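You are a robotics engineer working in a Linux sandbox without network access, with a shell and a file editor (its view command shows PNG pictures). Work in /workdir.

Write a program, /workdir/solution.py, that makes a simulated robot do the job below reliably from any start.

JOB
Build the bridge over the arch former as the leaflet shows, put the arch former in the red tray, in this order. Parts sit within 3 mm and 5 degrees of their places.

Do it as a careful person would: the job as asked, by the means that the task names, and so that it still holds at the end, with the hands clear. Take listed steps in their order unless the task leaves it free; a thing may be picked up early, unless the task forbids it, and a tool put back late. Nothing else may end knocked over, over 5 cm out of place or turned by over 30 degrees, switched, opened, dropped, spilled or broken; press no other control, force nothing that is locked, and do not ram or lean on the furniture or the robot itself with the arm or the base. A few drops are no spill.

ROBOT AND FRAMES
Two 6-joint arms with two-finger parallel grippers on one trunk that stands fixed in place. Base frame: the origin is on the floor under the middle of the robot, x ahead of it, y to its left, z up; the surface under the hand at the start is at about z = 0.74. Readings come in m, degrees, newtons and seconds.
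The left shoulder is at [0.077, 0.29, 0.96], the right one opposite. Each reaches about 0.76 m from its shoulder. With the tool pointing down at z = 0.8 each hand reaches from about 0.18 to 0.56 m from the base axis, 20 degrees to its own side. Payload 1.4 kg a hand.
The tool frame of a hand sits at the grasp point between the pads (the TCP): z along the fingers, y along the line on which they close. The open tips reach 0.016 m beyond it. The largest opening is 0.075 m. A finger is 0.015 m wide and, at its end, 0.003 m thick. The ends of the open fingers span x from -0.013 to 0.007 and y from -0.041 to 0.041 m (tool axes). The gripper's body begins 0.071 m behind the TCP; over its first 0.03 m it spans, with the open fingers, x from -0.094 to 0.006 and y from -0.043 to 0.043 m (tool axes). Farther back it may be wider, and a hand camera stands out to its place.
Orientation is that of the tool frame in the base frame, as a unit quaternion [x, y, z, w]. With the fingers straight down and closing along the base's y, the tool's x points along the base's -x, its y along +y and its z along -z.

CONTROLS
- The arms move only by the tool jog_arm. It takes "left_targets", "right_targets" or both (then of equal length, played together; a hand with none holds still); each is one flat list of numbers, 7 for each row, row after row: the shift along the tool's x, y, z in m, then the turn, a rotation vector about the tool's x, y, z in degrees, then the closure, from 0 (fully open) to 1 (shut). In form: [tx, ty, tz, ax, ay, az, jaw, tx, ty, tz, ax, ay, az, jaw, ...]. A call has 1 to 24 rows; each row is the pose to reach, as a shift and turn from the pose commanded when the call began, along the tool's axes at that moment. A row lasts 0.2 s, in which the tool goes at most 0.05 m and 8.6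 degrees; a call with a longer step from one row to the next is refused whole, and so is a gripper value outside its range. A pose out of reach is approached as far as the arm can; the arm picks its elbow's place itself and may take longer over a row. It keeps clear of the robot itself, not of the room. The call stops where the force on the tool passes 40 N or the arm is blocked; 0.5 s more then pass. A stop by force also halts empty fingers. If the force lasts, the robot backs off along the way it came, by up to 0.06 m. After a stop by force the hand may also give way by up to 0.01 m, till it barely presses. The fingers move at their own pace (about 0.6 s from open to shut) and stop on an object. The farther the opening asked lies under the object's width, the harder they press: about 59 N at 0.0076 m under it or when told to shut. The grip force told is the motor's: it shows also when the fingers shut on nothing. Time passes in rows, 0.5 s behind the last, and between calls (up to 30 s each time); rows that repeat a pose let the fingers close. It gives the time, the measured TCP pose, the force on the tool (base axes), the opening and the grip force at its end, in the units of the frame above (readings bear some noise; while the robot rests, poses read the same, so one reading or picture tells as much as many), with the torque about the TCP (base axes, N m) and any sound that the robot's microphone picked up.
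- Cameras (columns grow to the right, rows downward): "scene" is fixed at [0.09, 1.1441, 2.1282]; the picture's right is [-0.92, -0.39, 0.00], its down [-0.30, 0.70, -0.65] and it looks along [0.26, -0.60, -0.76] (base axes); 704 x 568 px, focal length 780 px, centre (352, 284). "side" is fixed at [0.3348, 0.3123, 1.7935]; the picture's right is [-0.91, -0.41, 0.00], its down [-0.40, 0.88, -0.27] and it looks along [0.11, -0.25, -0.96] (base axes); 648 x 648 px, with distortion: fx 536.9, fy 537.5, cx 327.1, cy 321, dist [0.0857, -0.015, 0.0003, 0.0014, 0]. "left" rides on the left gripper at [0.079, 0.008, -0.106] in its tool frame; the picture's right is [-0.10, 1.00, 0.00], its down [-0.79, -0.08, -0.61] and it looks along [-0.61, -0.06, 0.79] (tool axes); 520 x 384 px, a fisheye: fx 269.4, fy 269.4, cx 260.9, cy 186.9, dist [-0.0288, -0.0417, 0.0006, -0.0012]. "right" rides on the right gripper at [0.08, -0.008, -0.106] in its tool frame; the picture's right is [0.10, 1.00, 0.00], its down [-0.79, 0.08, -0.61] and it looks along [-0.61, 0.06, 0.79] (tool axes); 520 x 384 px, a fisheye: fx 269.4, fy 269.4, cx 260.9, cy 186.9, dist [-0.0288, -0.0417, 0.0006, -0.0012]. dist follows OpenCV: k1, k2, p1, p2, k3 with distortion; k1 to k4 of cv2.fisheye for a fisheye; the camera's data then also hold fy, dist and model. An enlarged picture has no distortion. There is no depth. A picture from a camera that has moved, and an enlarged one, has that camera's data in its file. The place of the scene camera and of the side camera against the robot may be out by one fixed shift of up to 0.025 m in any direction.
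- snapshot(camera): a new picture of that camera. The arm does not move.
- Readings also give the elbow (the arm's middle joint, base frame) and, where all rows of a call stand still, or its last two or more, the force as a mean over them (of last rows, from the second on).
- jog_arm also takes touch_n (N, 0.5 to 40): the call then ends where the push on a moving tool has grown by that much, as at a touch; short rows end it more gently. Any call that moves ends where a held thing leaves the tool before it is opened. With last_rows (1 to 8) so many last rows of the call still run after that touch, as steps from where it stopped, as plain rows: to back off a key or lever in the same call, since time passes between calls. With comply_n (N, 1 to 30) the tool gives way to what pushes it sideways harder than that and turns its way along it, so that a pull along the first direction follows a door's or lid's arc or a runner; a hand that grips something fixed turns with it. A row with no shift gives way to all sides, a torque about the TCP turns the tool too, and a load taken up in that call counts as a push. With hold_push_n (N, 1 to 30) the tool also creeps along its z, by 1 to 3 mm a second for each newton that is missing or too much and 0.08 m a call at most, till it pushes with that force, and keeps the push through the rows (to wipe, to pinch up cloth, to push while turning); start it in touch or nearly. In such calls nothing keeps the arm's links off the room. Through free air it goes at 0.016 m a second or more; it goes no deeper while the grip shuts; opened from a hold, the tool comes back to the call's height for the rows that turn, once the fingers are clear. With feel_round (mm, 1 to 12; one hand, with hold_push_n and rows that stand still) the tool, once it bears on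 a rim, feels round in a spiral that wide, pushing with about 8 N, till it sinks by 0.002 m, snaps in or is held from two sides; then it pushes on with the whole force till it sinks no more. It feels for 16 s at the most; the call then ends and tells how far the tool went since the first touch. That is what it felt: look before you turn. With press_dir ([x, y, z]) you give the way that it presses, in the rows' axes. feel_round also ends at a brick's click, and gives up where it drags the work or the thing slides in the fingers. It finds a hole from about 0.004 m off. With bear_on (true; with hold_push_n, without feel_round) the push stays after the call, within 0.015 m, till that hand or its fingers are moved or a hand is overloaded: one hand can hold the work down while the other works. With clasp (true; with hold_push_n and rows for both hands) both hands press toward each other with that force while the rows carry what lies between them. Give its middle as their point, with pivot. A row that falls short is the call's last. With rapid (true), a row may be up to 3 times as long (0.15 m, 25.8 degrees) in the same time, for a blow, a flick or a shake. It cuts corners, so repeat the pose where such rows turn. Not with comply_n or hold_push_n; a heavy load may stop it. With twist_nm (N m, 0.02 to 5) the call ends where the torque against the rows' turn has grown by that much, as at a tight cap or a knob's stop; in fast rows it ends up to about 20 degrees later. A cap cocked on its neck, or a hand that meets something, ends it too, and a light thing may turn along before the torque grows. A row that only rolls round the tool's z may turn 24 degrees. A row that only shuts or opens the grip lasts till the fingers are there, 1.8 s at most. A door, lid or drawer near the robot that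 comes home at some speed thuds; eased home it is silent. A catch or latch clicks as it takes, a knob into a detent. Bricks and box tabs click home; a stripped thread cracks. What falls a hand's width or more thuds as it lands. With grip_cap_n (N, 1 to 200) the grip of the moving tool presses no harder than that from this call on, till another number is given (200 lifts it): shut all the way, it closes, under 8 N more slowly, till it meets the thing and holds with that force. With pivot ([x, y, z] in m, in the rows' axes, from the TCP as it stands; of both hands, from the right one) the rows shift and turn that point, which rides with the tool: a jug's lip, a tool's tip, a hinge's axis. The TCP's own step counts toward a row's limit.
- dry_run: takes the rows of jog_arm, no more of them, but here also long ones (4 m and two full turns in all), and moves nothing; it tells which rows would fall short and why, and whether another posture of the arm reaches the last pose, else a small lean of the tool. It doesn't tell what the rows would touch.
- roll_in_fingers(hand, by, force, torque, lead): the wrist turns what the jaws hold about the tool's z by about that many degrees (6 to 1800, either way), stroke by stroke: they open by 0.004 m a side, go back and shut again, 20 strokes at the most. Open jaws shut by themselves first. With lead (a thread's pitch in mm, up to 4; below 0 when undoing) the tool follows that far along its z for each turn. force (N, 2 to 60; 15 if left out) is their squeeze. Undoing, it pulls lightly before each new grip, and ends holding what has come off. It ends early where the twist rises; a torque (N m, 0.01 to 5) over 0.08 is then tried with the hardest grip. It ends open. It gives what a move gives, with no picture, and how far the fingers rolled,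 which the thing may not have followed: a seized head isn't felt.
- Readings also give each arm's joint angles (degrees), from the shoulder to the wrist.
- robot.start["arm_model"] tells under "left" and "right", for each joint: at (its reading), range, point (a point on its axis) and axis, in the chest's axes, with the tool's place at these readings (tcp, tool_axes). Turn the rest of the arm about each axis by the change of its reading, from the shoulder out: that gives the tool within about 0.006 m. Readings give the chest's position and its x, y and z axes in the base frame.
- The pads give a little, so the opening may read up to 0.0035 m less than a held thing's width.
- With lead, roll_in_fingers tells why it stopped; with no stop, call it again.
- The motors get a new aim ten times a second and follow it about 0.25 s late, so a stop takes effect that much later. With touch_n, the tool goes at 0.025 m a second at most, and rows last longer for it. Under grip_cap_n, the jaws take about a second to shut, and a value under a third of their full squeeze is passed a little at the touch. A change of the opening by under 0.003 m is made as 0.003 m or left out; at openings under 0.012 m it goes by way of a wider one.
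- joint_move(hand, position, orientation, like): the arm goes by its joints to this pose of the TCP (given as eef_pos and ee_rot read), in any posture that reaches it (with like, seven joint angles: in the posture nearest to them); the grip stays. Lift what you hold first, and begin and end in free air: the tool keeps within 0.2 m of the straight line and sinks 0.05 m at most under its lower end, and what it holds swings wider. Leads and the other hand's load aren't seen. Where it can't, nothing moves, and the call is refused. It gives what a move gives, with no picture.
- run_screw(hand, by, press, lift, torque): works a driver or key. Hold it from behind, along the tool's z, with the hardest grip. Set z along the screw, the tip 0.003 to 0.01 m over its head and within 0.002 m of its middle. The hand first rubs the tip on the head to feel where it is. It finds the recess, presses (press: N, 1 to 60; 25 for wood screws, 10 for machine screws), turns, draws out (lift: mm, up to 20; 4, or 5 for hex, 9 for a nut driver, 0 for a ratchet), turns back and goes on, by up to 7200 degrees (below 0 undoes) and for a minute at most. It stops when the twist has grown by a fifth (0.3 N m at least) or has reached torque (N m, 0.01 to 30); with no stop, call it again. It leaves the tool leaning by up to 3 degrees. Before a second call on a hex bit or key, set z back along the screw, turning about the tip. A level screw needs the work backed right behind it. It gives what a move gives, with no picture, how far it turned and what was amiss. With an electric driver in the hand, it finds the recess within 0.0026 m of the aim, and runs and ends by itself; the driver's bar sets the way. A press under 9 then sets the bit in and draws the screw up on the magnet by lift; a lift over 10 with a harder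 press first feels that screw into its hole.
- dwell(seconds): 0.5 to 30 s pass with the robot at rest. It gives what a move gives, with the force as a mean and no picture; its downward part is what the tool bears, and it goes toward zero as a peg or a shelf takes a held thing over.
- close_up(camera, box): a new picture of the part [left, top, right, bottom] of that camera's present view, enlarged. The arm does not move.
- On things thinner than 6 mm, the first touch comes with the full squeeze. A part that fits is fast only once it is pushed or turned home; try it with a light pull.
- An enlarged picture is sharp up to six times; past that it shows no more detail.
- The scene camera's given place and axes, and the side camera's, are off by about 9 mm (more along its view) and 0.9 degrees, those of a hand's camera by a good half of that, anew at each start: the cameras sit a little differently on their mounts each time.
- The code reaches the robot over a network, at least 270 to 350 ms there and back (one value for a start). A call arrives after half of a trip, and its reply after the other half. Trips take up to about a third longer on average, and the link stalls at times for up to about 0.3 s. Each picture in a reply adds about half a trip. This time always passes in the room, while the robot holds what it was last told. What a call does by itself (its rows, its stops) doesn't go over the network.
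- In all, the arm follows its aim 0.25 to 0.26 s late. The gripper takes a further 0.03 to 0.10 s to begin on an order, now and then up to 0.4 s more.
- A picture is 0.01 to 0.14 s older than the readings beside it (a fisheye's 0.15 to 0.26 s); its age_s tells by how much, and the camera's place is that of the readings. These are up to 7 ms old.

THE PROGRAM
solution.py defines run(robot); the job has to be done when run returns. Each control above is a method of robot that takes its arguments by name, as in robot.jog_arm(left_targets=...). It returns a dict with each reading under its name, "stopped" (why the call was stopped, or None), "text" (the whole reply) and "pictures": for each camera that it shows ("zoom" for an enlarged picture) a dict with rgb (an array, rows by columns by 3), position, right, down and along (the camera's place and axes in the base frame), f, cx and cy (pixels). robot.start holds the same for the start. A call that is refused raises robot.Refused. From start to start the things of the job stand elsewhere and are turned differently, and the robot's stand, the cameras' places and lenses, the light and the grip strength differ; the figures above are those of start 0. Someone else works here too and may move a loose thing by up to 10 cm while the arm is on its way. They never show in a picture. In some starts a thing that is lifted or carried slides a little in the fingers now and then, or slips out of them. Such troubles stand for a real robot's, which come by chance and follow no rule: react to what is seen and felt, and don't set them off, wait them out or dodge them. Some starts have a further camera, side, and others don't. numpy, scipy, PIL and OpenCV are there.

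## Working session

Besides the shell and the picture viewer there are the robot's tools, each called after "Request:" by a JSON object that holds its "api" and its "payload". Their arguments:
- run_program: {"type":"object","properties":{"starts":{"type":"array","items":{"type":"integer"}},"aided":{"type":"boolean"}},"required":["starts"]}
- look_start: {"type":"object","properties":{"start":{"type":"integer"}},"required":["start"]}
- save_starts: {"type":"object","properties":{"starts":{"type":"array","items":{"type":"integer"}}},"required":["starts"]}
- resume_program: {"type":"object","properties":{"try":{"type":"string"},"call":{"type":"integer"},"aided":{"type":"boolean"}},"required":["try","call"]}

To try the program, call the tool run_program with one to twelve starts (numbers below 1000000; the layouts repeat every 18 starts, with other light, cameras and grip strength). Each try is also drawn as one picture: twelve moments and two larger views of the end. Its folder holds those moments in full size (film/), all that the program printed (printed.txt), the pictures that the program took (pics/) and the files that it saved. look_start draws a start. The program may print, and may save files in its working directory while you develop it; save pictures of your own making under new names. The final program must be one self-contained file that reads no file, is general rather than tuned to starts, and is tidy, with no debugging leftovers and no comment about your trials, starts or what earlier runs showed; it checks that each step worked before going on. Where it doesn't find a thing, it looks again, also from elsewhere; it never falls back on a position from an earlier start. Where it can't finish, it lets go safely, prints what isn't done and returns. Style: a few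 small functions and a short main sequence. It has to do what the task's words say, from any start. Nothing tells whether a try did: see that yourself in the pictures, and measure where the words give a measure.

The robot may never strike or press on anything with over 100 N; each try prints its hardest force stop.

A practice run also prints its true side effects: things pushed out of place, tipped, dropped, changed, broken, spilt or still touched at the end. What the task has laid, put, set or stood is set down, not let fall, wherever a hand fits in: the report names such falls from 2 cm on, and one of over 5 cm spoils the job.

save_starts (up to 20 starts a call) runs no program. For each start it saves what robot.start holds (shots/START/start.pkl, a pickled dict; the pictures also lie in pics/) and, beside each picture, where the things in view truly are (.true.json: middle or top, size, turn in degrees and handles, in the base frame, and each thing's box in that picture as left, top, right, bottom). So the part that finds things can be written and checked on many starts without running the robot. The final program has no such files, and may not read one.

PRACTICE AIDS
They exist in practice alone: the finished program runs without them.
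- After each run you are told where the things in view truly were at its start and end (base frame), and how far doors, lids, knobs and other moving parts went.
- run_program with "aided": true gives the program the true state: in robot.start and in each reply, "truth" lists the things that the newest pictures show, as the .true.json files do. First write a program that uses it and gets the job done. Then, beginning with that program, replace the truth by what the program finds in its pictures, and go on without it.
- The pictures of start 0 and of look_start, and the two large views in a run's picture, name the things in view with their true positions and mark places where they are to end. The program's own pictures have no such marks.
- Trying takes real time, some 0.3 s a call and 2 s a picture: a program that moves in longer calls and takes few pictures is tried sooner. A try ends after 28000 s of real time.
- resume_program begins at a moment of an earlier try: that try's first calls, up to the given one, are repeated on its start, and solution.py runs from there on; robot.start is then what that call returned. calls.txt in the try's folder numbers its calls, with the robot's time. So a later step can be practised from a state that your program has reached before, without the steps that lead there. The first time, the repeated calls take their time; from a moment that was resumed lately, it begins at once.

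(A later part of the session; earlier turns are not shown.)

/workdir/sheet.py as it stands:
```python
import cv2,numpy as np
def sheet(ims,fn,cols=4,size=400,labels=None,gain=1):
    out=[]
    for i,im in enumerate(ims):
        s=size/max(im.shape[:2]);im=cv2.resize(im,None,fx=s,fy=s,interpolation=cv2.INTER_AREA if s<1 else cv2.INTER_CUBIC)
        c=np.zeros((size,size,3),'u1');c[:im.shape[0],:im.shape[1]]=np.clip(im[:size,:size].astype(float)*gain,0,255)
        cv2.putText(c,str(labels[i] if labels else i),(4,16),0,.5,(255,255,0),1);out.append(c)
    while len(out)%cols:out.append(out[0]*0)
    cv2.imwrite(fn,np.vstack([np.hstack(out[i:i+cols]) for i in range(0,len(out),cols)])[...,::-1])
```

```bash
cd /workdir && nproc && cat lg.sh f.sh && grep -n "STEP 3" runs/040_start262/log.txt && awk '/STEP 3/{f=1} f{print}' runs/040_start262/log.txt | cut -c1-220 | head -90
```

```text
2
#!/bin/bash
# lg.sh RUN [pattern]: log without chatter
awk '/MOVE/{p=1} p' /workdir/runs/$1*/log.txt | grep -v -e restless -e '\^\^' -e '~~' | grep -E "${2:-.}" | sed -E 's/ +/ /g'
#!/bin/bash
# f.sh RUN from to [regex]
cd /workdir; ./lg.sh $1 | awk -v a=$2 -v b=$3 '{n=substr($1,2,length($1)-2)+0} n>=a&&n<=b' | grep -v -e LAG -e found -e runner -e settle | sed -E 's/ y-?9[01] t[0-9]+\)/)/g; s/ real .*//' | grep -E "${4:-.}" | cut -c1-${W:-135}
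1025:[806] STEP 3
[806] STEP 3
[808] LAG [-2.12 -1.7   0.97  0.03  0.16 -0.17] 20 [ 41.  42.  83.  33. 111.  40.]
[809]    #462 lying former 0.75 275 [ 0.48  0.23  0.43  0.01 -0.1   0.22]
[811]    #463 lying former 0.68 267 [-0.17 -0.74  0.21 -0.01  0.11 -0.04]
[812] MOVE left former w22 twist 0 from [528.03  23.96] to [461.94  23.9  756.  ] last=True tilt 0 lean d30 [-81.73   0.    23.86] real 2626 cpu 289 sim 1916
[813]    #464 bridge plate 0.66 418 [-1.86 -1.61  1.   -0.03  0.42 -0.17]
[814]    #465 lying former 0.62 251 [-0.87 -0.8  -0.43 -0.03  0.16 -0.14]
[814] REST [-1.19  0.12 -0.09 -0.01 -0.26  0.18]
[815]   settle [-0.    0.66  0.  ]
[817]    #466 bridge plate 0.66 433 [-1.51 -1.56  0.09  0.02  0.42 -0.08]
[817]    #467 held former 0.68 312 [-0.46 -0.05  0.03  0.07 -0.93 -0.31]
[817] DRAW [-1.53  0.6   0.48 -0.05 -1.16 -0.11] [1.12 0.12 0.63]
[817] TRUTH f0(-3,1.0,-0.3 y-90 t0) a1(0,0.5,0.2 y90 t0) a2(0,-0.5,0.2 y-90 t0) s3(0,-0.1,0.8 y90 t54) s4(1,1.1,0.8 y-90 t54) s5(0,0.8,-0.3 y91 t36) s6(0,0.2,-0.3 y90 t36) s7(1,0.7,-0.6 y90 t18) s8(1,0.3,-0.6 y90 t18) k9
[819]    #468 bridge plate 0.69 419 [-2.11 -1.49 -0.06  0.01  0.48 -0.08]
[819]    #469 held former 0.61 313 [-0.37  0.01 -0.18 -0.4   0.95  0.09]
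[819] DRAW [-2.31  0.18  0.07 -0.06  0.04  0.29] [2.   0.78 0.94]
[819] TRUTH f0(-4,0.0,0.7 y-90 t0) a1(0,0.5,0.2 y90 t0) a2(0,-0.5,0.2 y-90 t0) s3(0,-0.1,0.8 y90 t54) s4(1,1.1,0.8 y-90 t54) s5(0,-0.2,-0.3 y91 t36) s6(0,0.2,-0.3 y90 t36) s7(2,0.7,0.4 y91 t18) s8(1,0.3,-0.6 y90 t18) k9(
[821]    #470 bridge plate 0.71 428 [-1.51 -1.05 -0.13  0.    0.45 -0.03]
[821]    #471 held former 0.69 313 [ 0.4   0.03  0.14  0.03 -0.86  0.04]
[821] DRAW [-2.48 -0.02  0.34 -0.06 -1.12  0.44] [4.37 0.12 0.63]
[821] TRUTH f0(-4,0.0,-0.3 y-90 t0) a1(0,0.5,0.2 y90 t0) a2(0,-0.5,0.2 y-90 t0) s3(0,-0.1,0.8 y90 t54) s4(1,1.1,0.8 y-90 t54) s5(0,-0.2,-0.3 y91 t36) s6(0,0.2,-0.3 y90 t36) s7(1,0.7,-0.6 y91 t18) s8(0,0.3,-0.6 y90 t18) k
[823]    #472 bridge plate 0.69 389 [-0.99 -0.42 -0.31 -0.    0.43 -0.04]
[823]    #473 held former 0.68 316 [-0.02  0.05 -0.63  0.32  0.46 -0.05]
[823] DRAW [-4.46 -0.72  0.56 -0.04 -1.19  0.47] [ 6.42 -0.57  0.56]
[823] TRUTH f0(-6,-1.0,-0.3 y-90 t0) a1(0,0.5,0.2 y90 t0) a2(0,-0.5,0.2 y-90 t0) s3(0,-1.1,0.8 y90 t54) s4(1,1.1,0.8 y-90 t54) s5(0,-0.2,-0.3 y90 t36) s6(0,0.2,-0.3 y90 t36) s7(1,-0.3,0.4 y90 t18) s8(0,-0.7,-0.6 y90 t18)
[825]    #474 bridge plate 0.68 364 [-1.01 -0.28 -0.45 -0.01  0.41  0.03]
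[825]    #475 held former 0.66 279 [ 0.08 -0.09  0.19  0.18 -0.29 -0.1 ]
[825] DRAW [-7.89 -0.97  0.79  0.18 -1.66  0.25] [ 6.65 -1.19  0.24]
[825] TRUTH f0(-10,-1.0,-0.3 y-90 t0) a1(0,0.5,0.2 y90 t0) a2(0,-0.5,0.2 y-90 t0) s3(0,-1.1,0.8 y90 t54) s4(1,1.1,0.8 y-90 t54) s5(0,-0.2,-0.3 y90 t36) s6(0,0.2,-0.3 y90 t36) s7(0,-0.3,0.4 y90 t18) s8(-1,-0.7,-0.6 y90 t1
[827]    #476 bridge plate 0.68 368 [-0.58  0.12  0.27 -0.03  0.25  0.07]
[827]    #477 held former 0.64 328 [ 0.28 -0.01 -0.04 -0.23  0.3   0.04]
[827] DRAW [-12.59  -0.17   0.13  -0.01  -0.96   0.17] [ 5.98 -0.53  0.66]
[827] TRUTH f0(-15,-1.0,-0.3 y-90 t0) a1(0,0.5,0.2 y90 t0) a2(0,-0.5,0.2 y-90 t0) s3(0,-1.1,0.8 y90 t54) s4(1,1.1,0.8 y-90 t54) s5(-1,-0.2,-0.3 y90 t36) s6(0,0.2,-0.3 y90 t36) s7(0,-0.3,-0.6 y90 t18) s8(-1,0.3,-0.6 y90 t
[829]    #478 bridge plate 0.64 362 [-1.97  0.9   0.56  0.01  0.22  0.04]
[829]    #479 held former 0.63 289 [ 0.33 -0.    0.52  0.11 -0.49 -0.01]
[829] DRAW [-16.57  -0.35  -0.45   0.11  -1.21   0.14] [4.26 0.09 0.41]
[829] TRUTH f0(-20,0.0,-0.3 y-90 t0) a1(0,0.5,0.2 y90 t0) a2(0,-0.5,0.2 y-90 t0) s3(0,-1.1,0.8 y90 t54) s4(1,1.1,0.8 y-90 t54) s5(-1,-0.2,-0.3 y90 t36) s6(0,0.2,-0.3 y90 t36) s7(-1,-0.3,-0.6 y90 t18) s8(-2,0.3,-0.6 y90 t
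[831]    #480 bridge plate 0.66 355 [ 0.03 -0.78 -0.15  0.06  0.22  0.22]
[831]    #481 held former 0.65 294 [ 0.43 -0.27  0.14 -0.29 -0.22 -0.13]
[831] DRAW [-21.47   0.87   0.07  -0.27  -1.36  -0.2 ] [4.27 0.26 0.56]
[831] TRUTH f0(-24,1.0,-0.3 y-90 t0) a1(0,0.5,0.2 y90 t0) a2(0,-0.5,0.2 y-90 t0) s3(0,-1.1,0.8 y90 t54) s4(1,1.1,0.8 y-90 t54) s5(-1,-0.2,-0.3 y90 t36) s6(-1,0.2,-0.3 y90 t36) s7(-2,-0.3,-0.6 y90 t18) s8(-3,0.3,0.4 y90 t
[833]    #482 bridge plate 0.72 329 [-0.32 -0.52  0.04  0.07  0.22  0.21]
[833]    #483 held former 0.67 292 [0.   0.3  0.01 0.06 0.01 0.18]
[833] DRAW [-24.3    0.31   0.28  -0.17  -1.47   0.19] [ 5.26 -0.78  0.75]
[833] TRUTH f0(-27,0.0,-0.3 y-90 t0) a1(0,0.5,0.2 y90 t0) a2(0,-0.5,0.2 y-90 t0) s3(0,-1.1,0.8 y90 t54) s4(1,1.1,0.8 y-90 t54) s5(-1,-0.2,-0.3 y90 t36) s6(-1,0.2,-0.3 y90 t36) s7(-2,-0.3,-0.6 y90 t18) s8(-3,0.3,-0.6 y90 
[835]    #484 bridge plate 0.74 284 [-0.85 -0.34  0.18 -0.04  0.21  0.1 ]
[835]    #485 held former 0.66 296 [-0.06 -0.01 -0.02 -0.04  0.08  0.01]
[835] DRAW [-27.77   0.44  -0.    -0.04  -1.47   0.32] [ 5.32 -0.71  0.57]
[835] TRUTH a1(0,0.5,0.2 y90 t0) a2(0,-0.5,0.2 y-90 t0) s3(0,-1.1,0.8 y90 t54) s4(1,1.1,0.8 y-90 t54) s5(-1,-0.2,-0.3 y90 t36) s6(-1,0.2,-0.3 y90 t36) s7(-2,-0.3,-0.6 y90 t18) s8(-4,0.3,-0.6 y90 t18) k9(-4,0.0,0.2 y-90 t
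[837]    #486 bridge plate 0.72 310 [-0.37 -0.34 -0.04  0.02  0.24  0.12]
[837]    #487 held former 0.65 302 [-0.12 -0.02  0.08  0.09  0.04 -0.04]
[837] DRAW [-32.17   0.67   0.23  -0.05  -1.42   0.3 ] [ 5.35 -0.48  0.7 ]
[837] TRUTH a1(0,0.5,0.2 y90 t0) a2(0,-0.5,0.2 y-90 t0) s3(0,-1.1,0.8 y90 t54) s4(1,1.1,0.8 y-90 t54) s5(-1,-0.2,-0.3 y90 t36) s6(-1,0.2,-0.3 y90 t36) s7(-3,-0.3,-0.6 y90 t18) s8(-4,0.3,-0.6 y90 t18) k9(-4,0.0,0.2 y-90 t
[839]    #488 bridge plate 0.71 301 [-0.68 -0.13  0.14  0.01  0.22  0.07]
[839]    #489 held former 0.65 324 [-0.06  0.01 -0.08 -0.28  0.05  0.07]
[839] DRAW [-35.55   0.29   0.18  -0.35  -1.46   0.41] [ 5.71 -0.55  0.82]
[839] TRUTH a1(0,0.5,0.2 y90 t0) a2(0,-0.5,0.2 y-90 t0) s3(0,-1.1,0.8 y90 t54) s4(0,1.1,0.8 y-90 t54) s5(-1,-0.2,-0.3 y90 t36) s6(-1,0.2,-0.3 y90 t36) s7(-3,-0.3,-0.6 y90 t18) s8(-4,0.3,-0.6 y90 t18) k9(-5,0.0,0.2 y-90 t
[841]    #490 bridge plate 0.74 236 [-0.79 -0.44 -0.02 -0.01  0.1   0.07]
[841]    #491 held former 0.67 314 [ 0.28  0.14 -0.22  0.29  0.2   0.05]
[841] DRAW [-39.8    0.22  -0.    -0.08  -1.52   0.52] [ 4.83 -1.07  0.28]
[841] TRUTH a1(0,0.5,0.2 y90 t0) a2(0,-0.5,0.2 y-90 t0) s3(0,-1.1,0.8 y90 t54) s4(0,1.1,0.8 y-90 t54) s5(-1,-0.2,-0.3 y90 t36) s6(-1,0.2,-0.3 y90 t36) s7(-4,-0.3,-0.6 y90 t18) s8(-5,0.3,-0.6 y90 t18) k9(-5,0.0,0.2 y-90 t
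[843]    #492 bridge plate 0.77 244 [-0.75 -0.07  0.08 -0.01  0.13  0.06]
[843]    #493 held former 0.65 325 [ 0.09  0.05  0.18  0.09 -0.07  0.03]
[843] DRAW [-43.21  -0.42   0.18  -0.03  -1.74   0.62] [ 5.12 -1.57  0.17]
[843] TRUTH a1(0,0.5,0.2 y90 t0) a2(0,-0.5,0.2 y-90 t0) s3(0,-1.1,0.8 y90 t54) s4(0,1.1,0.8 y-90 t54) s5(-1,-0.2,-0.3 y90 t36) s6(-1,0.2,-0.3 y90 t36) s7(-4,-0.3,-0.6 y90 t18) s8(-5,0.3,-0.6 y90 t18) k9(-6,0.0,0.2 y-90 t
[845]    #494 bridge plate 0.66 232 [-0.16  0.12  0.64 -0.02  0.11  0.08]
[845]    #495 held former 0.67 306 [ 0.82  0.03  1.21 -0.16 -0.88  0.05]
[845] DRAW [-68.74   0.14   0.09  -0.08  -1.97   0.54] [ 4.18 -1.    0.42]
[845] TRUTH a1(0,0.5,0.2 y90 t0) a2(0,-0.5,0.2 y-90 t0) s3(0,-1.1,0.8 y90 t54) s4(0,1.1,0.8 y-90 t54) s5(-1,-0.2,-0.3 y90 t36) s6(-1,0.2,-0.3 y90 t36) s7(-4,-0.3,-0.6 y90 t18) s8(-5,0.3,-0.6 y90 t18) k9(-6,0.0,0.2 y-90 t
[847] LAG [ 0.71 -0.3  -2.51 -0.11 -0.08  0.08] 13 [ 48.  33.  99.  29. 113.  47.]
[848]    #496 lying former 0.75 296 [ 0.09  1.29 -0.46 -0.08  0.47  0.03]
[848] STEP 4
[850]    #497 bridge plate 0.47 533 [ 4.77  6.82 -2.96 -0.43 -0.63 -0.08]
[850] TROUBLE the bridge does not show where it stood
[856] restless [ 0.65 -0.51  0.01  0.    0.01  0.1 ]
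[857]    #498 bridge plate 0.46 533 [ 4.84  5.91 -2.35  0.26 -0.55  0.3 ]
[857] TROUBLE the bridge does not show where it stood
[864]    #499 bridge plate 0.49 535 [ 5.01  6.51 -2.83 -0.3  -0.49 -0.01]
[864] TROUBLE the bridge does not show where it stood
[870]    #500 bridge plate 0.49 547 [ 4.66  5.88 -2.68 -0.43 -0.59 -0.14]
[870] TROUBLE the bridge does not show where it stood
[877]    #501 bridge plate 0.46 543 [ 4.91  6.83 -2.71 -0.41 -0.53 -0.09]
[877] TROUBLE the bridge does not show where it stood
[883]    #502 bridge plate 0.48 539 [ 4.89  6.61 -2.61 -0.47 -0.48 -0.13]
[883] TROUBLE the bridge does not show where it stood
[889] LAG [-1.32 -0.2  -1.    0.42  0.25  0.73] 7 [ 35.  41.  57.  63. 105.  20.]
[890]    #503 bridge plate 0.47 548 [ 4.73  6.29 -2.72 -0.43 -0.53 -0.14]
[890] TROUBLE the bridge does not show where it stood
[895] LAG [-0.72 -0.2  -3.    0.42  0.29  0.15] 7 [ 35.  41.  57.  63. 105.  20.]
[896] restless [ 0.64 -0.61  0.27  0.   -0.08  0.12]
```

```bash
cd /workdir && cat stats7.py | head -50; cat src/b_shapes.py
```

```text
import re,glob,sys,numpy as np
np.set_printoptions(precision=1,suppress=True,linewidth=170)
num=lambda s:np.array(re.findall(r'-?\d+\.?\d*(?:e-?\d+)?',s),float)
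rows=[]
for d in sorted(sum((glob.glob(f'/workdir/runs/{r}*') for r in sys.argv[1:]),[])):
    try:t=open(d+'/log.txt').read()
    except OSError:continue
    if 'STEP 4' not in t or 'STEP 3' not in t:continue
    L=t[t.index('STEP 3'):t.index('STEP 4')].split('\n')
    D=np.array([num(l.split('DRAW')[1]) for l in L if 'DRAW' in l]);R=[num(l.split('REST')[1]) for l in L if 'REST' in l][0]
    K=[[float(x) for x in re.findall(r' [ks][789]\((-?\d+),',l)] for l in L if 'TRUTH' in l];K=[k for k in K if len(k)==3]
    if not K:continue
    mv=[l for l in L if 'MOVE' in l][0];m=re.search(r'MOVE (\w).*lean (\S+) \[(.*?)\]',mv)
    pre=[l for l in t[:t.index('STEP 3')].split('\n') if 'TRUTH' in l][-1];kz=re.search(r'k9\(-?\d+,\S+,(\S+) ',pre)
    s=D[(D[:,0]<-5)&(D[:,0]>-40)]
    rows.append((np.mean(K[-1])-np.mean(K[0]),f"{d[14:].replace('_start',':')} {m[1]} {m[2]} {num(m[3])[0]:.0f} rest y{R[1]:4.1f} p{R[4]:4.1f} | p0 {D[0,4]:4.1f} dy {s[:,1].mean()-R[1]:4.1f} z {s[:,2].mean():4.1f} roll {s[:,3].mean():4.1f} pitch {s[:,4].mean():4.1f} yaw {s[:,5].mean():4.1f} lag {s[:,6:].mean(0)} kz {kz and kz[1]}"))
for g,r in sorted(rows):print(f'{g:4.1f}',r)


class Shape:
    """A thing's solids as (colour, corners in mm), with their edges and with the lines that show on them."""

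    def __init__(self, solids, lines=()):
        self.solids, self.lines = [(colour, corners * MM) for colour, corners in solids], lines
        self.body = Body.of(*(corners for _, corners in solids))
        self.middle = (self.solids[0][1].min(0) + self.solids[0][1].max(0)) / 2
        edges = [(a * MM, b * MM, 0 * Z, 0 * Z) for a, b in lines]
        for _, corners in self.solids:
            hull = ConvexHull(corners)
            normal = hull.equations[:, :3]
            for face, side in itertools.product(range(len(normal)), range(3)):
                other = hull.neighbors[face, side]
                if other > face and normal[face] @ normal[other] < 0.9995:
                    edges.append((*corners[np.delete(hull.simplices[face], side)], normal[face], normal[other]))
        self.start, self.end, self.left, self.right = map(np.array, zip(*edges))
        self.smooth = (self.left * self.right).sum(1) > 0.9


# ---------------------------------------------------------------- the kit, in mm: x across the bridge, y along it, z up

def peg(x, y, z, height):
    return "tan", lathe([(3, z), (3, z + height - 3), (1.5, z + height)], x, y)


def loop(points):
    return list(zip(points, np.roll(points, 1, axis=0)))


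def hole(x, y, z):
    return loop(lathe([(3.5, z)], x, y, 12))


def rectangle(x, y, z):
    return box(x, y, [z])[[0, 1, 3, 2]]


FACETS = np.linspace(-62.7, 62.7, 8) * DEG
WEDGE = prism(44, [(-11.25, 0), (11.25, 0), (15.65, 25.8), (-15.65, 25.8)])
SHAPES = {
    "plate": Shape([("green", box((-95, 45), (-150, 150), (-16, 0))), ("tan", box((21.5, 28.3), (-40, 40), (0, 5)))],
                   [line for s in (1, -1) for line in loop(rectangle((-22.45, 22.45), (66.2 * s, 132.55 * s), 0))]
                   + [box((-95, 43), [64 * s], [0]) for s in (1, -1)]),
    "former": Shape([("orange", prism(40, [(-65.7, 0), (65.7, 0), *zip(74 * np.sin(FACETS), 74 * np.cos(FACETS) - 12.6)])),
                     ("orange", box((-85, -20), (-11, 11), (1, 25)))]),
    "abutment": Shape([("grey", prism(44, [(-32.7, 0), (32.7, 0), (32.7, 39.2), (-9.2, 39.2), (-32.7, 27.3)])),
                       peg(11, 17.85, 39.2, 8.3), peg(-11, 17.85, 39.2, 8.3)]),
    "stone": Shape([("tan", WEDGE)]),
    "keystone": Shape([("red", WEDGE)]),
    "pier": Shape([("tan", box((-22, 22), (-12.9, 12.9), (0, 55.6))), peg(0, 0, 55.6, 9)], hole(11, 0, 0) + hole(-11, 0, 0)),
    "deck": Shape([("slate", box((-25.3, 25.3), (-140, 140), (0, 8.7))), peg(0, 0, 8.7, 9.8)]
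                  + [("tan", box((21 * s, 25.3 * s), (-140, 140), (8.7, 17))) for s in (1, -1)],
                  hole(0, 117.6, 8.7) + hole(0, -117.6, 8.7)),
    "lamp": Shape([("bottle", lathe([(9.15, 0), (9.15, 11.8), (2.7, 16.5)])), ("bottle", lathe([(2.7, 16.5), (2.7, 40.7)])),
                   ("", lathe([(2.7, 40.7), (7.1, 44.5), (7.1, 55.6), (0, 61.6)]))]),
    "tray": Shape([("red", box((-95, 95), (-80, 80), (0, 4)))]
                  + [("red", box((-95, 95), (76 * s, 80 * s), (0, 25))) for s in (1, -1)]
                  + [("red", box((91 * s, 95 * s), (-80, 80), (0, 25))) for s in (1, -1)]),
}
TABLE = Body.of(box((100, 1300), (-1000, 1000), (640, TABLE_Z / MM)))
LEAFLET = Body.of(box((180, 400), (-230, 230), (-16, 300)))


# ---------------------------------------------------------------- the hand, in the tool frame

def finger_solids(side, width):
    def section(z, back, thickness):
        inner = width / 2 - 0.14 + (16 - z) * 0.034
        return box((back, 6), (side * inner, side * (inner + thickness)), [z])
    sections = [section(16, -6.8, 3.2), section(-8, -26.6, 5.5), section(-28, -43.1, 13.7),
                np.vstack([section(-48, -90, 21), section(-66, -92, 23)])]
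    return [np.vstack(pair) for pair in zip(sections, sections[1:])]


FINGERS = {side: Body.of(*finger_solids(side, 0)) for side in (1, -1)}
PALM = Body.of(box((-94, 8), (-50, 50), (-87, -56)), box((-94, -14), (-30, 30), (-102, -87)),
               box((-74, -14), (-30, 30), (-198, -102)))
CAMERA = Body.of(box((-14, 80), (-14, 14), (-124, -106)),
                 apply(turn(Y, -37.6), box((-15, 15), (-24, 24), (-15, 15))) + [86.5, 0, -115.5])
WRIST = Body.of(box((-35, 97), (-35, 35), (-32, 110)))


def fingers(widths):
    return [FINGERS[side].at(shift(y=side * width / 2)) for side in (1, -1) for width in np.ravel(widths)]


def finger_outline(width):
    """The lines that bound the fingers in the hand camera's picture."""
    lines = []
    for side in (1, -1):
        tip, middle = finger_solids(side, width)[:2]
        path = [middle[7], tip[7], tip[3], tip[2], tip[0], middle[4]]
        lines += zip(path, path[1:])
    return Shape([("", box((-94, -74), (-15, 15), (-102, -87)))], lines)
```

```bash
cd /workdir && python3 stats7.py 036 037 038 040 2>/dev/null | cut -c1-170; ls runs | sed 's/_start.*//' | sort | uniq -c | tail -12
```

```text
-6.0 040:262 l d30 -82 rest y 0.1 p-0.3 | p0 -1.2 dy  0.0 z  0.1 roll -0.1 pitch -1.4 yaw  0.2 lag [ 5.3 -0.6  0.6] kz 1.2
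-1.3 037:242 l d36 -71 rest y 0.4 p-0.3 | p0  0.7 dy -0.1 z -0.1 roll  0.1 pitch -1.1 yaw  0.4 lag [ 3.2 -0.4 -0.6] kz 1.2
-1.3 040:264 l d36 -71 rest y 0.3 p-1.2 | p0 -1.0 dy -0.0 z -0.2 roll  0.2 pitch -0.8 yaw  1.2 lag [1.8 0.2 0.3] kz 0.2
-1.0 037:239 l d30 -82 rest y-1.3 p-0.5 | p0 -0.0 dy  0.5 z -0.3 roll -0.1 pitch -0.9 yaw  0.8 lag [ 2.7  0.1 -2.4] kz 0.2
-1.0 037:247 l d36 -71 rest y 0.4 p-1.1 | p0 -1.0 dy -0.4 z -0.0 roll -0.2 pitch -0.8 yaw -0.2 lag [ 3.7 -1.  -0.2] kz 1.2
-1.0 038:241 l d36 -71 rest y-0.1 p-0.2 | p0  0.1 dy -0.2 z -0.0 roll -0.1 pitch -0.8 yaw -0.8 lag [ 4.2 -0.9  0. ] kz 0.2
-0.7 037:236 r d36 -71 rest y 0.4 p-0.5 | p0 -1.2 dy -0.0 z -0.1 roll -0.1 pitch -1.1 yaw -0.1 lag [ 3.1 -0.1  0.1] kz 0.2
-0.7 040:263 l d36 -71 rest y 0.8 p-0.4 | p0  1.2 dy  0.1 z  0.1 roll  0.1 pitch -1.2 yaw  0.5 lag [ 3.4 -0.7 -0.3] kz 0.2
-0.7 040:268 l d36 -71 rest y 1.3 p-1.4 | p0 -1.5 dy -0.4 z  0.3 roll  0.2 pitch -1.3 yaw -0.3 lag [ 1.2 -0.9 -0.2] kz 1.2
-0.7 040:277 l d36 -71 rest y-0.5 p-0.5 | p0 -0.3 dy  0.2 z  0.2 roll -0.1 pitch -1.0 yaw -0.5 lag [ 2.2  0.5 -0.9] kz 0.2
-0.3 037:240 l d36 -71 rest y 0.3 p-0.3 | p0 -1.4 dy -0.3 z -0.1 roll  0.1 pitch -1.3 yaw  0.1 lag [ 3.  -0.4 -0.6] kz 0.2
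-0.3 037:243 r d36 -71 rest y-0.2 p-0.4 | p0 -1.1 dy  0.0 z -0.5 roll -0.1 pitch -0.7 yaw -0.0 lag [ 1.7  0.2 -0.3] kz 1.2
-0.3 037:245 l d36 -71 rest y 0.2 p-0.0 | p0  0.4 dy  0.2 z  0.1 roll -0.2 pitch -0.8 yaw  0.2 lag [ 2.5 -0.  -1.4] kz 1.2
-0.3 040:266 l d36 -71 rest y 0.3 p-1.2 | p0 -1.0 dy  0.2 z -0.1 roll  0.0 pitch -0.6 yaw  0.7 lag [ 3.8 -0.  -0.6] kz 1.2
-0.3 040:275 l d36 -71 rest y 0.0 p-0.2 | p0 -0.9 dy  0.3 z -0.1 roll  0.0 pitch -0.7 yaw  0.2 lag [ 2.7  0.7 -1.1] kz 1.2
-0.3 037:248 l d36 -71 rest y 0.3 p-0.1 | p0 -1.2 dy -0.0 z -0.7 roll -0.1 pitch -0.7 yaw  0.4 lag [ 2.8 -0.2 -0.1] kz 1.2
-0.3 037:249 l d36 -71 rest y 0.2 p-0.2 | p0 -0.0 dy  0.2 z  0.1 roll  0.1 pitch -1.0 yaw -0.3 lag [ 4.3 -0.3  0.8] kz 1.2
 0.0 040:265 l d30 -82 rest y 0.3 p-0.5 | p0 -0.9 dy  0.1 z -0.2 roll -0.0 pitch -0.7 yaw  0.2 lag [ 2.   0.1 -0.5] kz 1.2
 0.0 040:269 l d36 -71 rest y 0.5 p-1.2 | p0 -1.4 dy -0.0 z -0.4 roll -0.0 pitch -1.0 yaw  0.5 lag [ 4.3 -0.1  0.8] kz 0.2
      1 031
     10 032
     10 033
     10 034
      6 035
      1 036
     10 037
      1 038
     10 039
     10 040
      1 041
      1 replay
```

```bash
cd /workdir && cat exp.py | head -120; cat fits.py | head -30; cat src/c_vision.py; cat main_run.py
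```

```text
import glob as _g
for _f in sorted(_g.glob('/workdir/src/[a-z]_*.py')): exec(compile(open(_f).read(),_f,'exec'))
import pickle,time,json,os,sys,builtins,traceback
from sheet import sheet
from lib import layout,draw,KIND
np.set_printoptions(precision=2,suppress=True,linewidth=200)
PL={0:(585,50),1:(535,50),2:(535,-200),3:(535,50),4:(535,50),5:(635,0),6:(635,50),7:(635,50),8:(585,-50),9:(485,0),10:(535,0),11:(585,-50),12:(535,0),13:(585,-50),14:(585,-50),15:(585,50),16:(535,100),17:(535,0)}
START=int(os.getcwd().split('start')[-1].split('_')[0]) if 'start' in os.getcwd() else 0
_log=open('log.txt','w') if 'runs' in os.getcwd() else sys.stdout
LIMIT=1100
class Done(BaseException):pass
def records(d):
    f=open(d+'/rec.pkl','rb')
    while True:
        try:yield pickle.load(f)
        except EOFError:return
class Replay:
    class Refused(Exception):pass
    def __init__(s,run,upto=10**9):
        global START
        s.d=_g.glob(f'/workdir/runs/{run}*')[0];s.it=records(s.d);s.start=next(s.it)[2];s.z=iter(sorted(_g.glob(s.d+'/pics/*zoom.png'),key=lambda f:int(os.path.basename(f).split('_')[0])));s.left=upto
        START=int(s.d.split('start')[-1])
    def __getattr__(s,n):
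        def f(**k):
            s.left-=1;m,k0,r=next(s.it,(None,)*3);s.asked=(n,k)
            if m!=n or s.left<0:raise Done(f'{n} asked, {m} recorded')
            if 'zoom' in r['pictures']:r['pictures']['zoom']['rgb']=cv2.imread(next(s.z))[...,::-1]
            return r
        return f
class Spy:
    def __init__(s,robot):s.r=robot;s.start=robot.start;s.last=None;s.Refused=robot.Refused;s.n=0;s.t=0;s.truth=None;s.t0=time.time();s.rec=None if isinstance(robot,Replay) else open('rec.pkl','wb');s.keep('start',{},robot.start)
    def keep(s,n,k,r):
        if s.rec:pickle.dump((n,k,{**r,'pictures':{c:{a:b for a,b in p.items() if a!='rgb'} for c,p in r.get('pictures',{}).items()}}),s.rec);s.rec.flush()
    def __getattr__(s,n):
        def f(**k):
            s.last=getattr(s.r,n)(**k);s.n+=1;s.keep(n,k,s.last);s.t=s.last.get('time_s',s.t)
            if s.last.get('pictures') and s.last.get('truth'):s.truth=s.last['truth']['things'] if isinstance(s.last['truth'],dict) else s.last['truth']
            if s.n>LIMIT:raise Done('too many calls')
            if s.last['stopped'] or 'out of reach' in s.last['text']:trace('STOP',[l for l in s.last['text'].split('\n') if not l.startswith(('left_','right_','chest'))])
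            return s.last
        return f
spy=None;N=[0];LAST={};FITS='fits' if 'runs' in os.getcwd() else '/workdir/runs/replay/fits'
def trace(*a):
    if a[0]=='MOVE':a+=(f'real {time.time()-spy.t0:.0f} cpu {time.process_time():.0f} sim {spy.t:.0f}',)
    builtins.print(f'[{spy.n if spy else 0}]',*a,file=_log,flush=True)
def note(tag,part,fit):
    os.makedirs(FITS,exist_ok=True);N[0]+=1;LAST[N[0]]=fit;LAST.pop(N[0]-12,0)
    im=draw(fit.view,[(fit.shape,fit.T)],fit.blockers);cv2.putText(im,f'{N[0]} {tag} {part.kind} {fit.score:.2f}',(5,im.shape[0]-8),0,.7,(255,255,0),2)
    cv2.imwrite(f'{FITS}/{N[0]:03d}.jpg',im[...,::-1])
    trace(f'   #{N[0]}',tag,part.kind,f'{fit.score:.2f}',fit.count,between(fit.guess,fit.T))
def label(p):return p.kind[:4]+(str(p.site.rank) if p.site else '')
def keep(cell):
    if 'runs' not in os.getcwd():return
    os.makedirs('snaps',exist_ok=True);P=cell.parts
    A=[{**{k:v for k,v in a.__dict__.items() if k not in('robot','part','lens')},'lens':{k:v for k,v in a.lens.items() if k!='rgb'}} for a in cell.arms]
    pickle.dump((A,cell.plate.T,[(p.kind,p.T,p.site and p.site.rank,p.touch_ups) for p in P]),open(f'snaps/{spy.n}.pkl','wb'))
def restored(robot,f):
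    global spy
    A,P,parts=pickle.load(open(f,'rb'));c=Cell.__new__(Cell);c.robot=robot;c.arms=[];c.plate=Part('plate',P);c.parts=[]
    if robot:spy=Spy(robot);spy.n=int(os.path.basename(f)[:-4])
    for d in A:a=Arm.__new__(Arm);a.__dict__.update(d);a.robot=spy;a.part=None;c.arms.append(a)
    for k,T,r,n in parts:p=Part(k,T);p.site=None if r is None else SITES[r];p.touch_ups=n;c.parts.append(p)
    return c
BBOX={'former':(-32.3,0,30.3),'abutment':(0,0,23.8),'stone':(0,0,13.2),'keystone':(0,0,13.2),'pier':(0,0,32.2),'deck':(0,0,9.3),'lamp':(0,0,30.5)}
def truth(cell,things=None):
    things=things or spy.truth
    if not things:return
    P=shift(PL[START%18][0]-5,PL[START%18][1],756);o=[]
    for t in things:
        if 'centre' not in t or KIND.get(t['name'],'tray')=='tray':continue
        k=KIND[t['name']];d,s=min(((np.array(t['centre'])*1000-apply(P@s.T,np.array(BBOX[k])*MM)*1000,s) for s in SITES if s.kind==k),key=lambda e:np.linalg.norm(e[0]))
        if np.linalg.norm(d)<30:o.append((s.rank,f"{k[0]}{s.rank}({d[0]:.0f},{d[1]:.1f},{d[2]:.1f} y{t['yaw']:.0f} t{t['tilt']:.0f})"))
    trace('TRUTH',*[x for _,x in sorted(o)])
def describe(m):
    T=m.goal@m.grasp
    return f"{m.arm.name} {m.part.kind} w{m.width:.0f} twist {m.twist} from {m.part.T[:2,3]*1000} to {m.goal[:3,3]*1000} last={m.last} tilt {np.degrees(np.arcsin(abs(m.goal[2,0]))):.0f} lean {'u' if T[2,0]>0 else 'd'}{np.degrees(np.arccos(-T[2,2])):.0f}"
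def seeded(robot):
    global spy
    spy=Spy(robot);cell=Cell(spy)
    P=shift(*PL[START%18],756)@shift(-5)
    for a in cell.arms:park(cell,a)
    for a in cell.arms:
        for w in(75,45):
            a.grip(w);sh=finger_outline(a.width)
            v=a.look(apply(a.tool,box((-40,6),(-45,45),(-25,16))*MM));v.T=a.mount
            f=Fit(sh,np.eye(4),v,(np.sqrt(a.covariance[15,15])+.3,.5));a.learn_mount(f);trace('finger',round(f.score,2),a.errors[15:])
        a.grip(75)
        for i,(dx,dy,z,lean,yaw,roll) in enumerate([(-130,0,180,15,0,0),(-110,30,160,25,-40,0),(-70,-20,150,20,-60,30),(-110,0,150,40,-20,-15),(-80,60,160,20,70,10)]):
            for back in range(0,200,10):
                T=P@shift(dx-back,dy*a.side,z)@turn(X,-a.side*roll)@turn(Y,-lean)@turn(Z,-a.side*yaw)@DOWN
                if a.room(T)>8:break
            a.follow([a.joints(T)])
            v=a.look(apply(P,box((-95,45),(-150,150),[0])*MM))
            f=Fit(SHAPES['plate'],P,v,(20,4) if i==0 else (6,1.5),a.blockers());trace('plate',round(f.score,2),f.count,between(P,f.T))
            if f.score>.5:a.learn_landmark(P,f)
        trace(a.errors);park(cell,a)
    cell.plate=Part('plate',P);cell.parts=[Part(k,T) for k,T,_ in layout(START)]
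    return cell
def started(robot):
    global spy
    spy=Spy(robot);cell=Cell(spy)
    persevere(cell,get_bearings)
    b=np.mean([a.errors[:3] for a in cell.arms],0);b[2]=0;L=layout(START);o=[]
    for p in cell.parts:
        d,g=min((apart(T@S,moved(p.T,-b)) for k,T,_ in L if k==p.kind for S in symmetries(k)),key=lambda e:e[0]+e[1]);o.append(f'{p.kind[:4]} {d:.0f}/{g:.0f}')
    trace('SURVEY plate',(cell.plate.T[:2,3]/MM-b[:2]).round(),'trim',*[a.trim(a.errors).round() for a in cell.arms],*o)
    pickle.dump(([a.errors for a in cell.arms],cell.plate.T,[(p.kind,p.T) for p in cell.parts]),open(f'/workdir/cells/{START%18}.pkl','wb'))
    return cell
import sys,glob,cv2,numpy as np
from sheet import sheet
d=glob.glob(f'/workdir/runs/{sys.argv[1]}*')[0];ns=[]
for a in sys.argv[2:]:
    ns+=list(range(int(a.split('-')[0]),int(a.split('-')[1])+1)) if '-' in a else [int(a)]
ims=[cv2.imread(f'{d}/fits/{n:03d}.jpg') for n in ns];ims=[i[...,::-1] for i in ims if i is not None]
sheet(ims,'/tmp/s.png',min(len(ims),4 if len(ims)>6 else 3),400 if len(ims)>6 else 520)


# ---------------------------------------------------------------- pictures

class View:
    """A pinhole picture, taken from the camera pose T."""

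    def __init__(self, picture, T):
        self.image = picture["rgb"].astype(np.float32)
        self.f, self.centre, self.T = picture["f"], np.array([picture["cx"], picture["cy"]]), T
        self.size = np.array(self.image.shape[1::-1])

    def project(self, points):
        """Pixels and depths."""
        c = apply(inv(self.T), points)
        depth = np.maximum(c[..., 2:], MM)
        return c[..., :2] / depth * self.f + self.centre, depth[..., 0]


def edge_points(shape, T, view, blockers, spacing=5):
    """Points along the visible edges of a shape: their pixels, the pixels' normals, and how a step of T moves them."""
    eye = view.T[:3, 3]
    sight = apply(inv(T), eye) - shape.start
    left, right = (sight * shape.left).sum(1) >= 0, (sight * shape.right).sum(1) >= 0
    edges = np.flatnonzero(np.where(shape.smooth, left ^ right, left | right))
    span = shape.end - shape.start
    reach = np.maximum(np.linalg.norm(sight - span / 2, axis=1), 0.08)
    count = np.maximum(np.linalg.norm(span, axis=1) / reach * view.f / spacing, 1).astype(int)[edges]
    edge = np.repeat(edges, count)
    local = shape.start[edge] + span[edge] * np.concatenate([(np.arange(n) + 0.5) / n for n in count])[:, None]
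    points = apply(T, local)
    pixels, depth = view.project(points)
    keep = np.flatnonzero((pixels > 4).all(1) & (pixels < view.size - 5).all(1) & (depth > 0.03))
    keep = keep[~Body.joined([shape.body.at(T), *blockers]).hides(points[keep], eye)]
    edge, points, pixels, depth = edge[keep], points[keep], pixels[keep], depth[keep]

    across = unit(np.cross(span[edge] @ T[:3, :3].T, points - eye))
    flat = across @ view.T[:3, :2]
    gain = view.f / depth / np.maximum(np.linalg.norm(flat, axis=1), 0.1)
    slopes = np.hstack([across * MM, np.cross(points - T[:3, 3], across) * DEG]) * gain[:, None]
    return pixels, unit(flat), slopes


def edge_strengths(view, pixels, normals, reach):
    """How clearly an edge shows at each whole-pixel offset along the normals."""
    offsets = np.arange(-reach - 2, reach + 3)
    tangents = normals[:, ::-1] * [1, -1]
    grid = (pixels[:, None, None] + normals[:, None, None] * offsets[:, None, None]
            + tangents[:, None, None] * np.linspace(-3, 3, 5)[:, None]).astype(np.float32)
    profile = cv2.remap(view.image, grid.reshape(len(pixels), -1, 2), None, cv2.INTER_LINEAR, borderMode=cv2.BORDER_REPLICATE)
    profile = profile.reshape(len(pixels), len(offsets), 5, 3).mean(2)
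    return np.linalg.norm(ndimage.gaussian_filter1d(profile, 1.1, axis=1, order=1), axis=2)[:, 2:-2]


def crests(strength):
    """Weights from 0 to 1 at the maxima of the edge strengths, and the maxima's exact offsets."""
    a, b, c = strength[:, :-2], strength[:, 1:-1], strength[:, 2:]
    offsets = np.arange(b.shape[1]) - b.shape[1] // 2 + np.clip(0.5 * (a - c) / np.minimum(a - 2 * b + c, -1e-6), -1, 1)
    return ((b >= a) & (b > c)) * b * b / (b * b + 9), offsets


class Fit:
    """Where a shape's edges lie best on a picture's, from a guess that is good to `spread` (mm, degrees) along the axes."""

    ALIKE = 8                    # about so many neighbouring points err alike, and so count as one

    def __init__(self, shape, guess, view, spread, blockers=(), axes=np.eye(3)):
        self.shape, self.guess, self.view, self.blockers = shape, guess, view, blockers
        self.spread = np.kron(np.eye(2), axes) * np.repeat(spread, 6 // len(spread))
        self.T, self.score, self.information, self.count = guess, 0.0, np.zeros((6, 6)), 0
        for reach, trials in ((None, 40), (8, 8), (4, 1), (4, 1)):
            if not self.improve(reach, trials):
                break

    def improve(self, reach, trials):
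        pixels, normals, slopes = edge_points(self.shape, self.T, self.view, self.blockers)
        self.count = len(pixels)
        if self.count < 15:
            self.score = 0.0
            return False
        play = np.linalg.norm(slopes @ self.spread, axis=1).mean()
        reach = reach or int(np.clip(2.5 * play, 6, 60))
        weights, offsets = crests(edge_strengths(self.view, pixels, normals, reach))
        best = np.argsort(-weights, axis=1)[:, :max(2, reach // 4)]
        weights, offsets = np.take_along_axis(weights, best, 1), np.take_along_axis(offsets, best, 1)
        prior, drift = np.linalg.inv(self.spread @ self.spread.T), between(self.guess, self.T)

        def support(steps, blur):
            misses = offsets - (steps @ slopes.T)[..., None]
            near = weights / (1 + (misses / blur) ** 2) ** 2
            return near, 0.5 * near.max(-1).sum(-1) - 0.5 * ((steps + drift) @ prior * (steps + drift)).sum(-1)

        steps = np.random.default_rng(0).normal(size=(10 * trials, 6)) @ self.spread.T * min(1, 0.4 * reach / play)
        steps[0] = 0
        if trials > 1:
            steps = steps[np.r_[0, np.argsort(-support(steps, reach / 4)[1])[:trials // 3]]]
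        steps = steps[:trials]
        for blur in np.geomspace(reach / 3, 1.2, 7):
            near = support(steps, blur)[0]
            share = near.max(-1) / blur ** 2 / (self.ALIKE if trials == 1 else 1)
            goal = (near ** 2 * offsets).sum(-1) / np.maximum((near ** 2).sum(-1), 1e-12)
            information = np.einsum("tn,ni,nj->tij", share, slopes, slopes, optimize=True)
            steps = np.linalg.solve(information + prior, ((share * goal) @ slopes - prior @ drift)[..., None])[..., 0]
        near, merit = support(steps, 1.5)
        winner = merit.argmax()
        self.T, self.information = moved(self.T, steps[winner]), information[winner]
        self.score = float(near[winner].max(-1).mean())
        return True

    @property
    def proof(self):
        """How many more points lie on edges than would by chance."""
        return (self.score - 0.3) * self.count

    def or_better(self, guesses, spread, margin):
        """The best fit from other guesses if it has `margin` times the proof, else this one."""
        other = max((Fit(self.shape, T, self.view, spread, self.blockers) for T in guesses), key=lambda fit: fit.proof)
        return other if other.score > 0.58 and other.proof > margin * self.proof else self


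def best_fit(shape, guess, view, spread, blockers=(), widenings=(1, 2.5, 5), axes=np.eye(3), others=()):
    """Tries ever wider spreads, and the other guesses; each of these has to fit clearly better."""
    tries = [(rank, guess, factor) for rank, factor in enumerate(widenings)] + [(1.2, other, widenings[1]) for other in others]
    fits = [(rank, Fit(shape, T, view, np.multiply(spread, factor), blockers, axes)) for rank, T, factor in tries]
    return max(fits, key=lambda tried: tried[1].score - tried[0] * (0.03 + 4 / (tried[1].count + 1)))[1]
import sys;sys.path.insert(0,'/workdir')
import exp
from exp import *
def run(robot):
    try:
        R=json.load(open('/workdir/resume.json')).get(str(START)) if robot.start.get('time_s',0)>1 else None
        cell=restored(robot,'/workdir/runs/'+R['snap']) if R else started(robot)
        if R:exec(R.get('code',''),exp.__dict__,dict(cell=cell))
        do_job(cell,R['step'] if R else 1)
        trace('END',[label(p) for p in misfits(cell)],f'real {time.time()-exp.spy.t0:.0f} cpu {time.process_time():.0f}')
        for cam in ('scene',):
            exp.spy.snapshot(camera=cam);truth(cell)
    except (Exception,Done): trace('CRASH',traceback.format_exc())
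```

```bash
cd /workdir && python3 fits.py 040_start262 466 474 482 490 494 2>/dev/null
```

```text
(no output)
```

View /tmp/s.png

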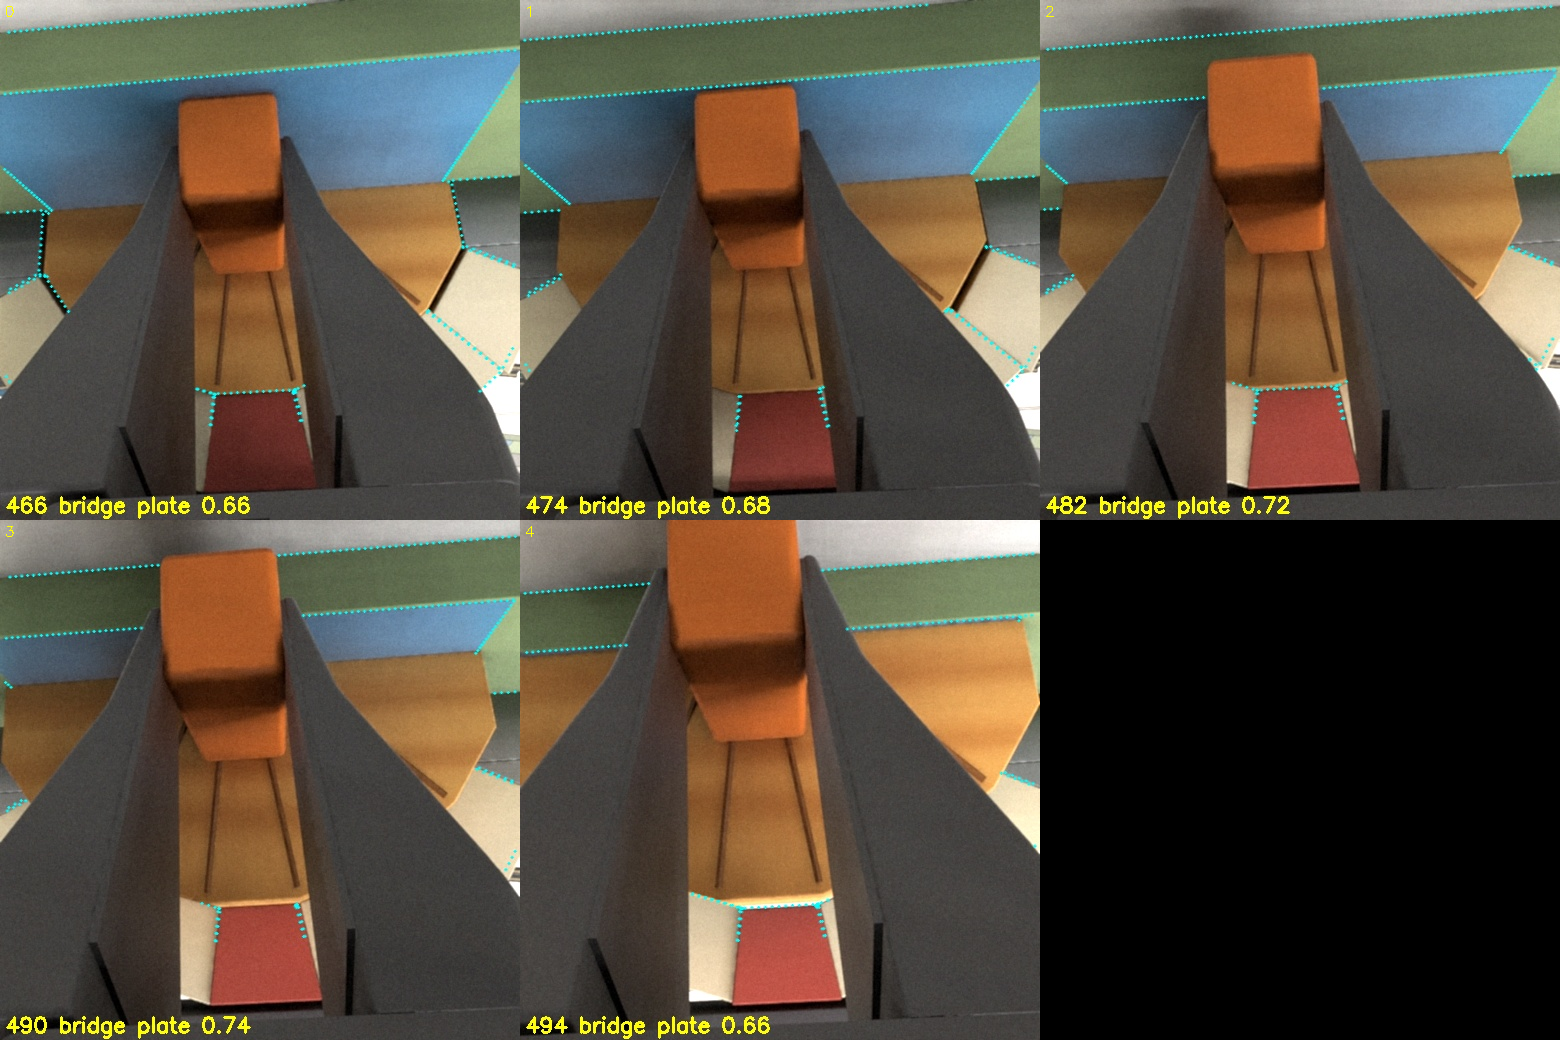

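```bash
cd /workdir && cp main_run.py solution.py && echo '{"262":{"snap":"040_start262/snaps/806.pkl","step":3}}' > resume.json && rm -rf old/src_ctx12a && cp -r src old/src_ctx12a
```

```text
(no output)
```

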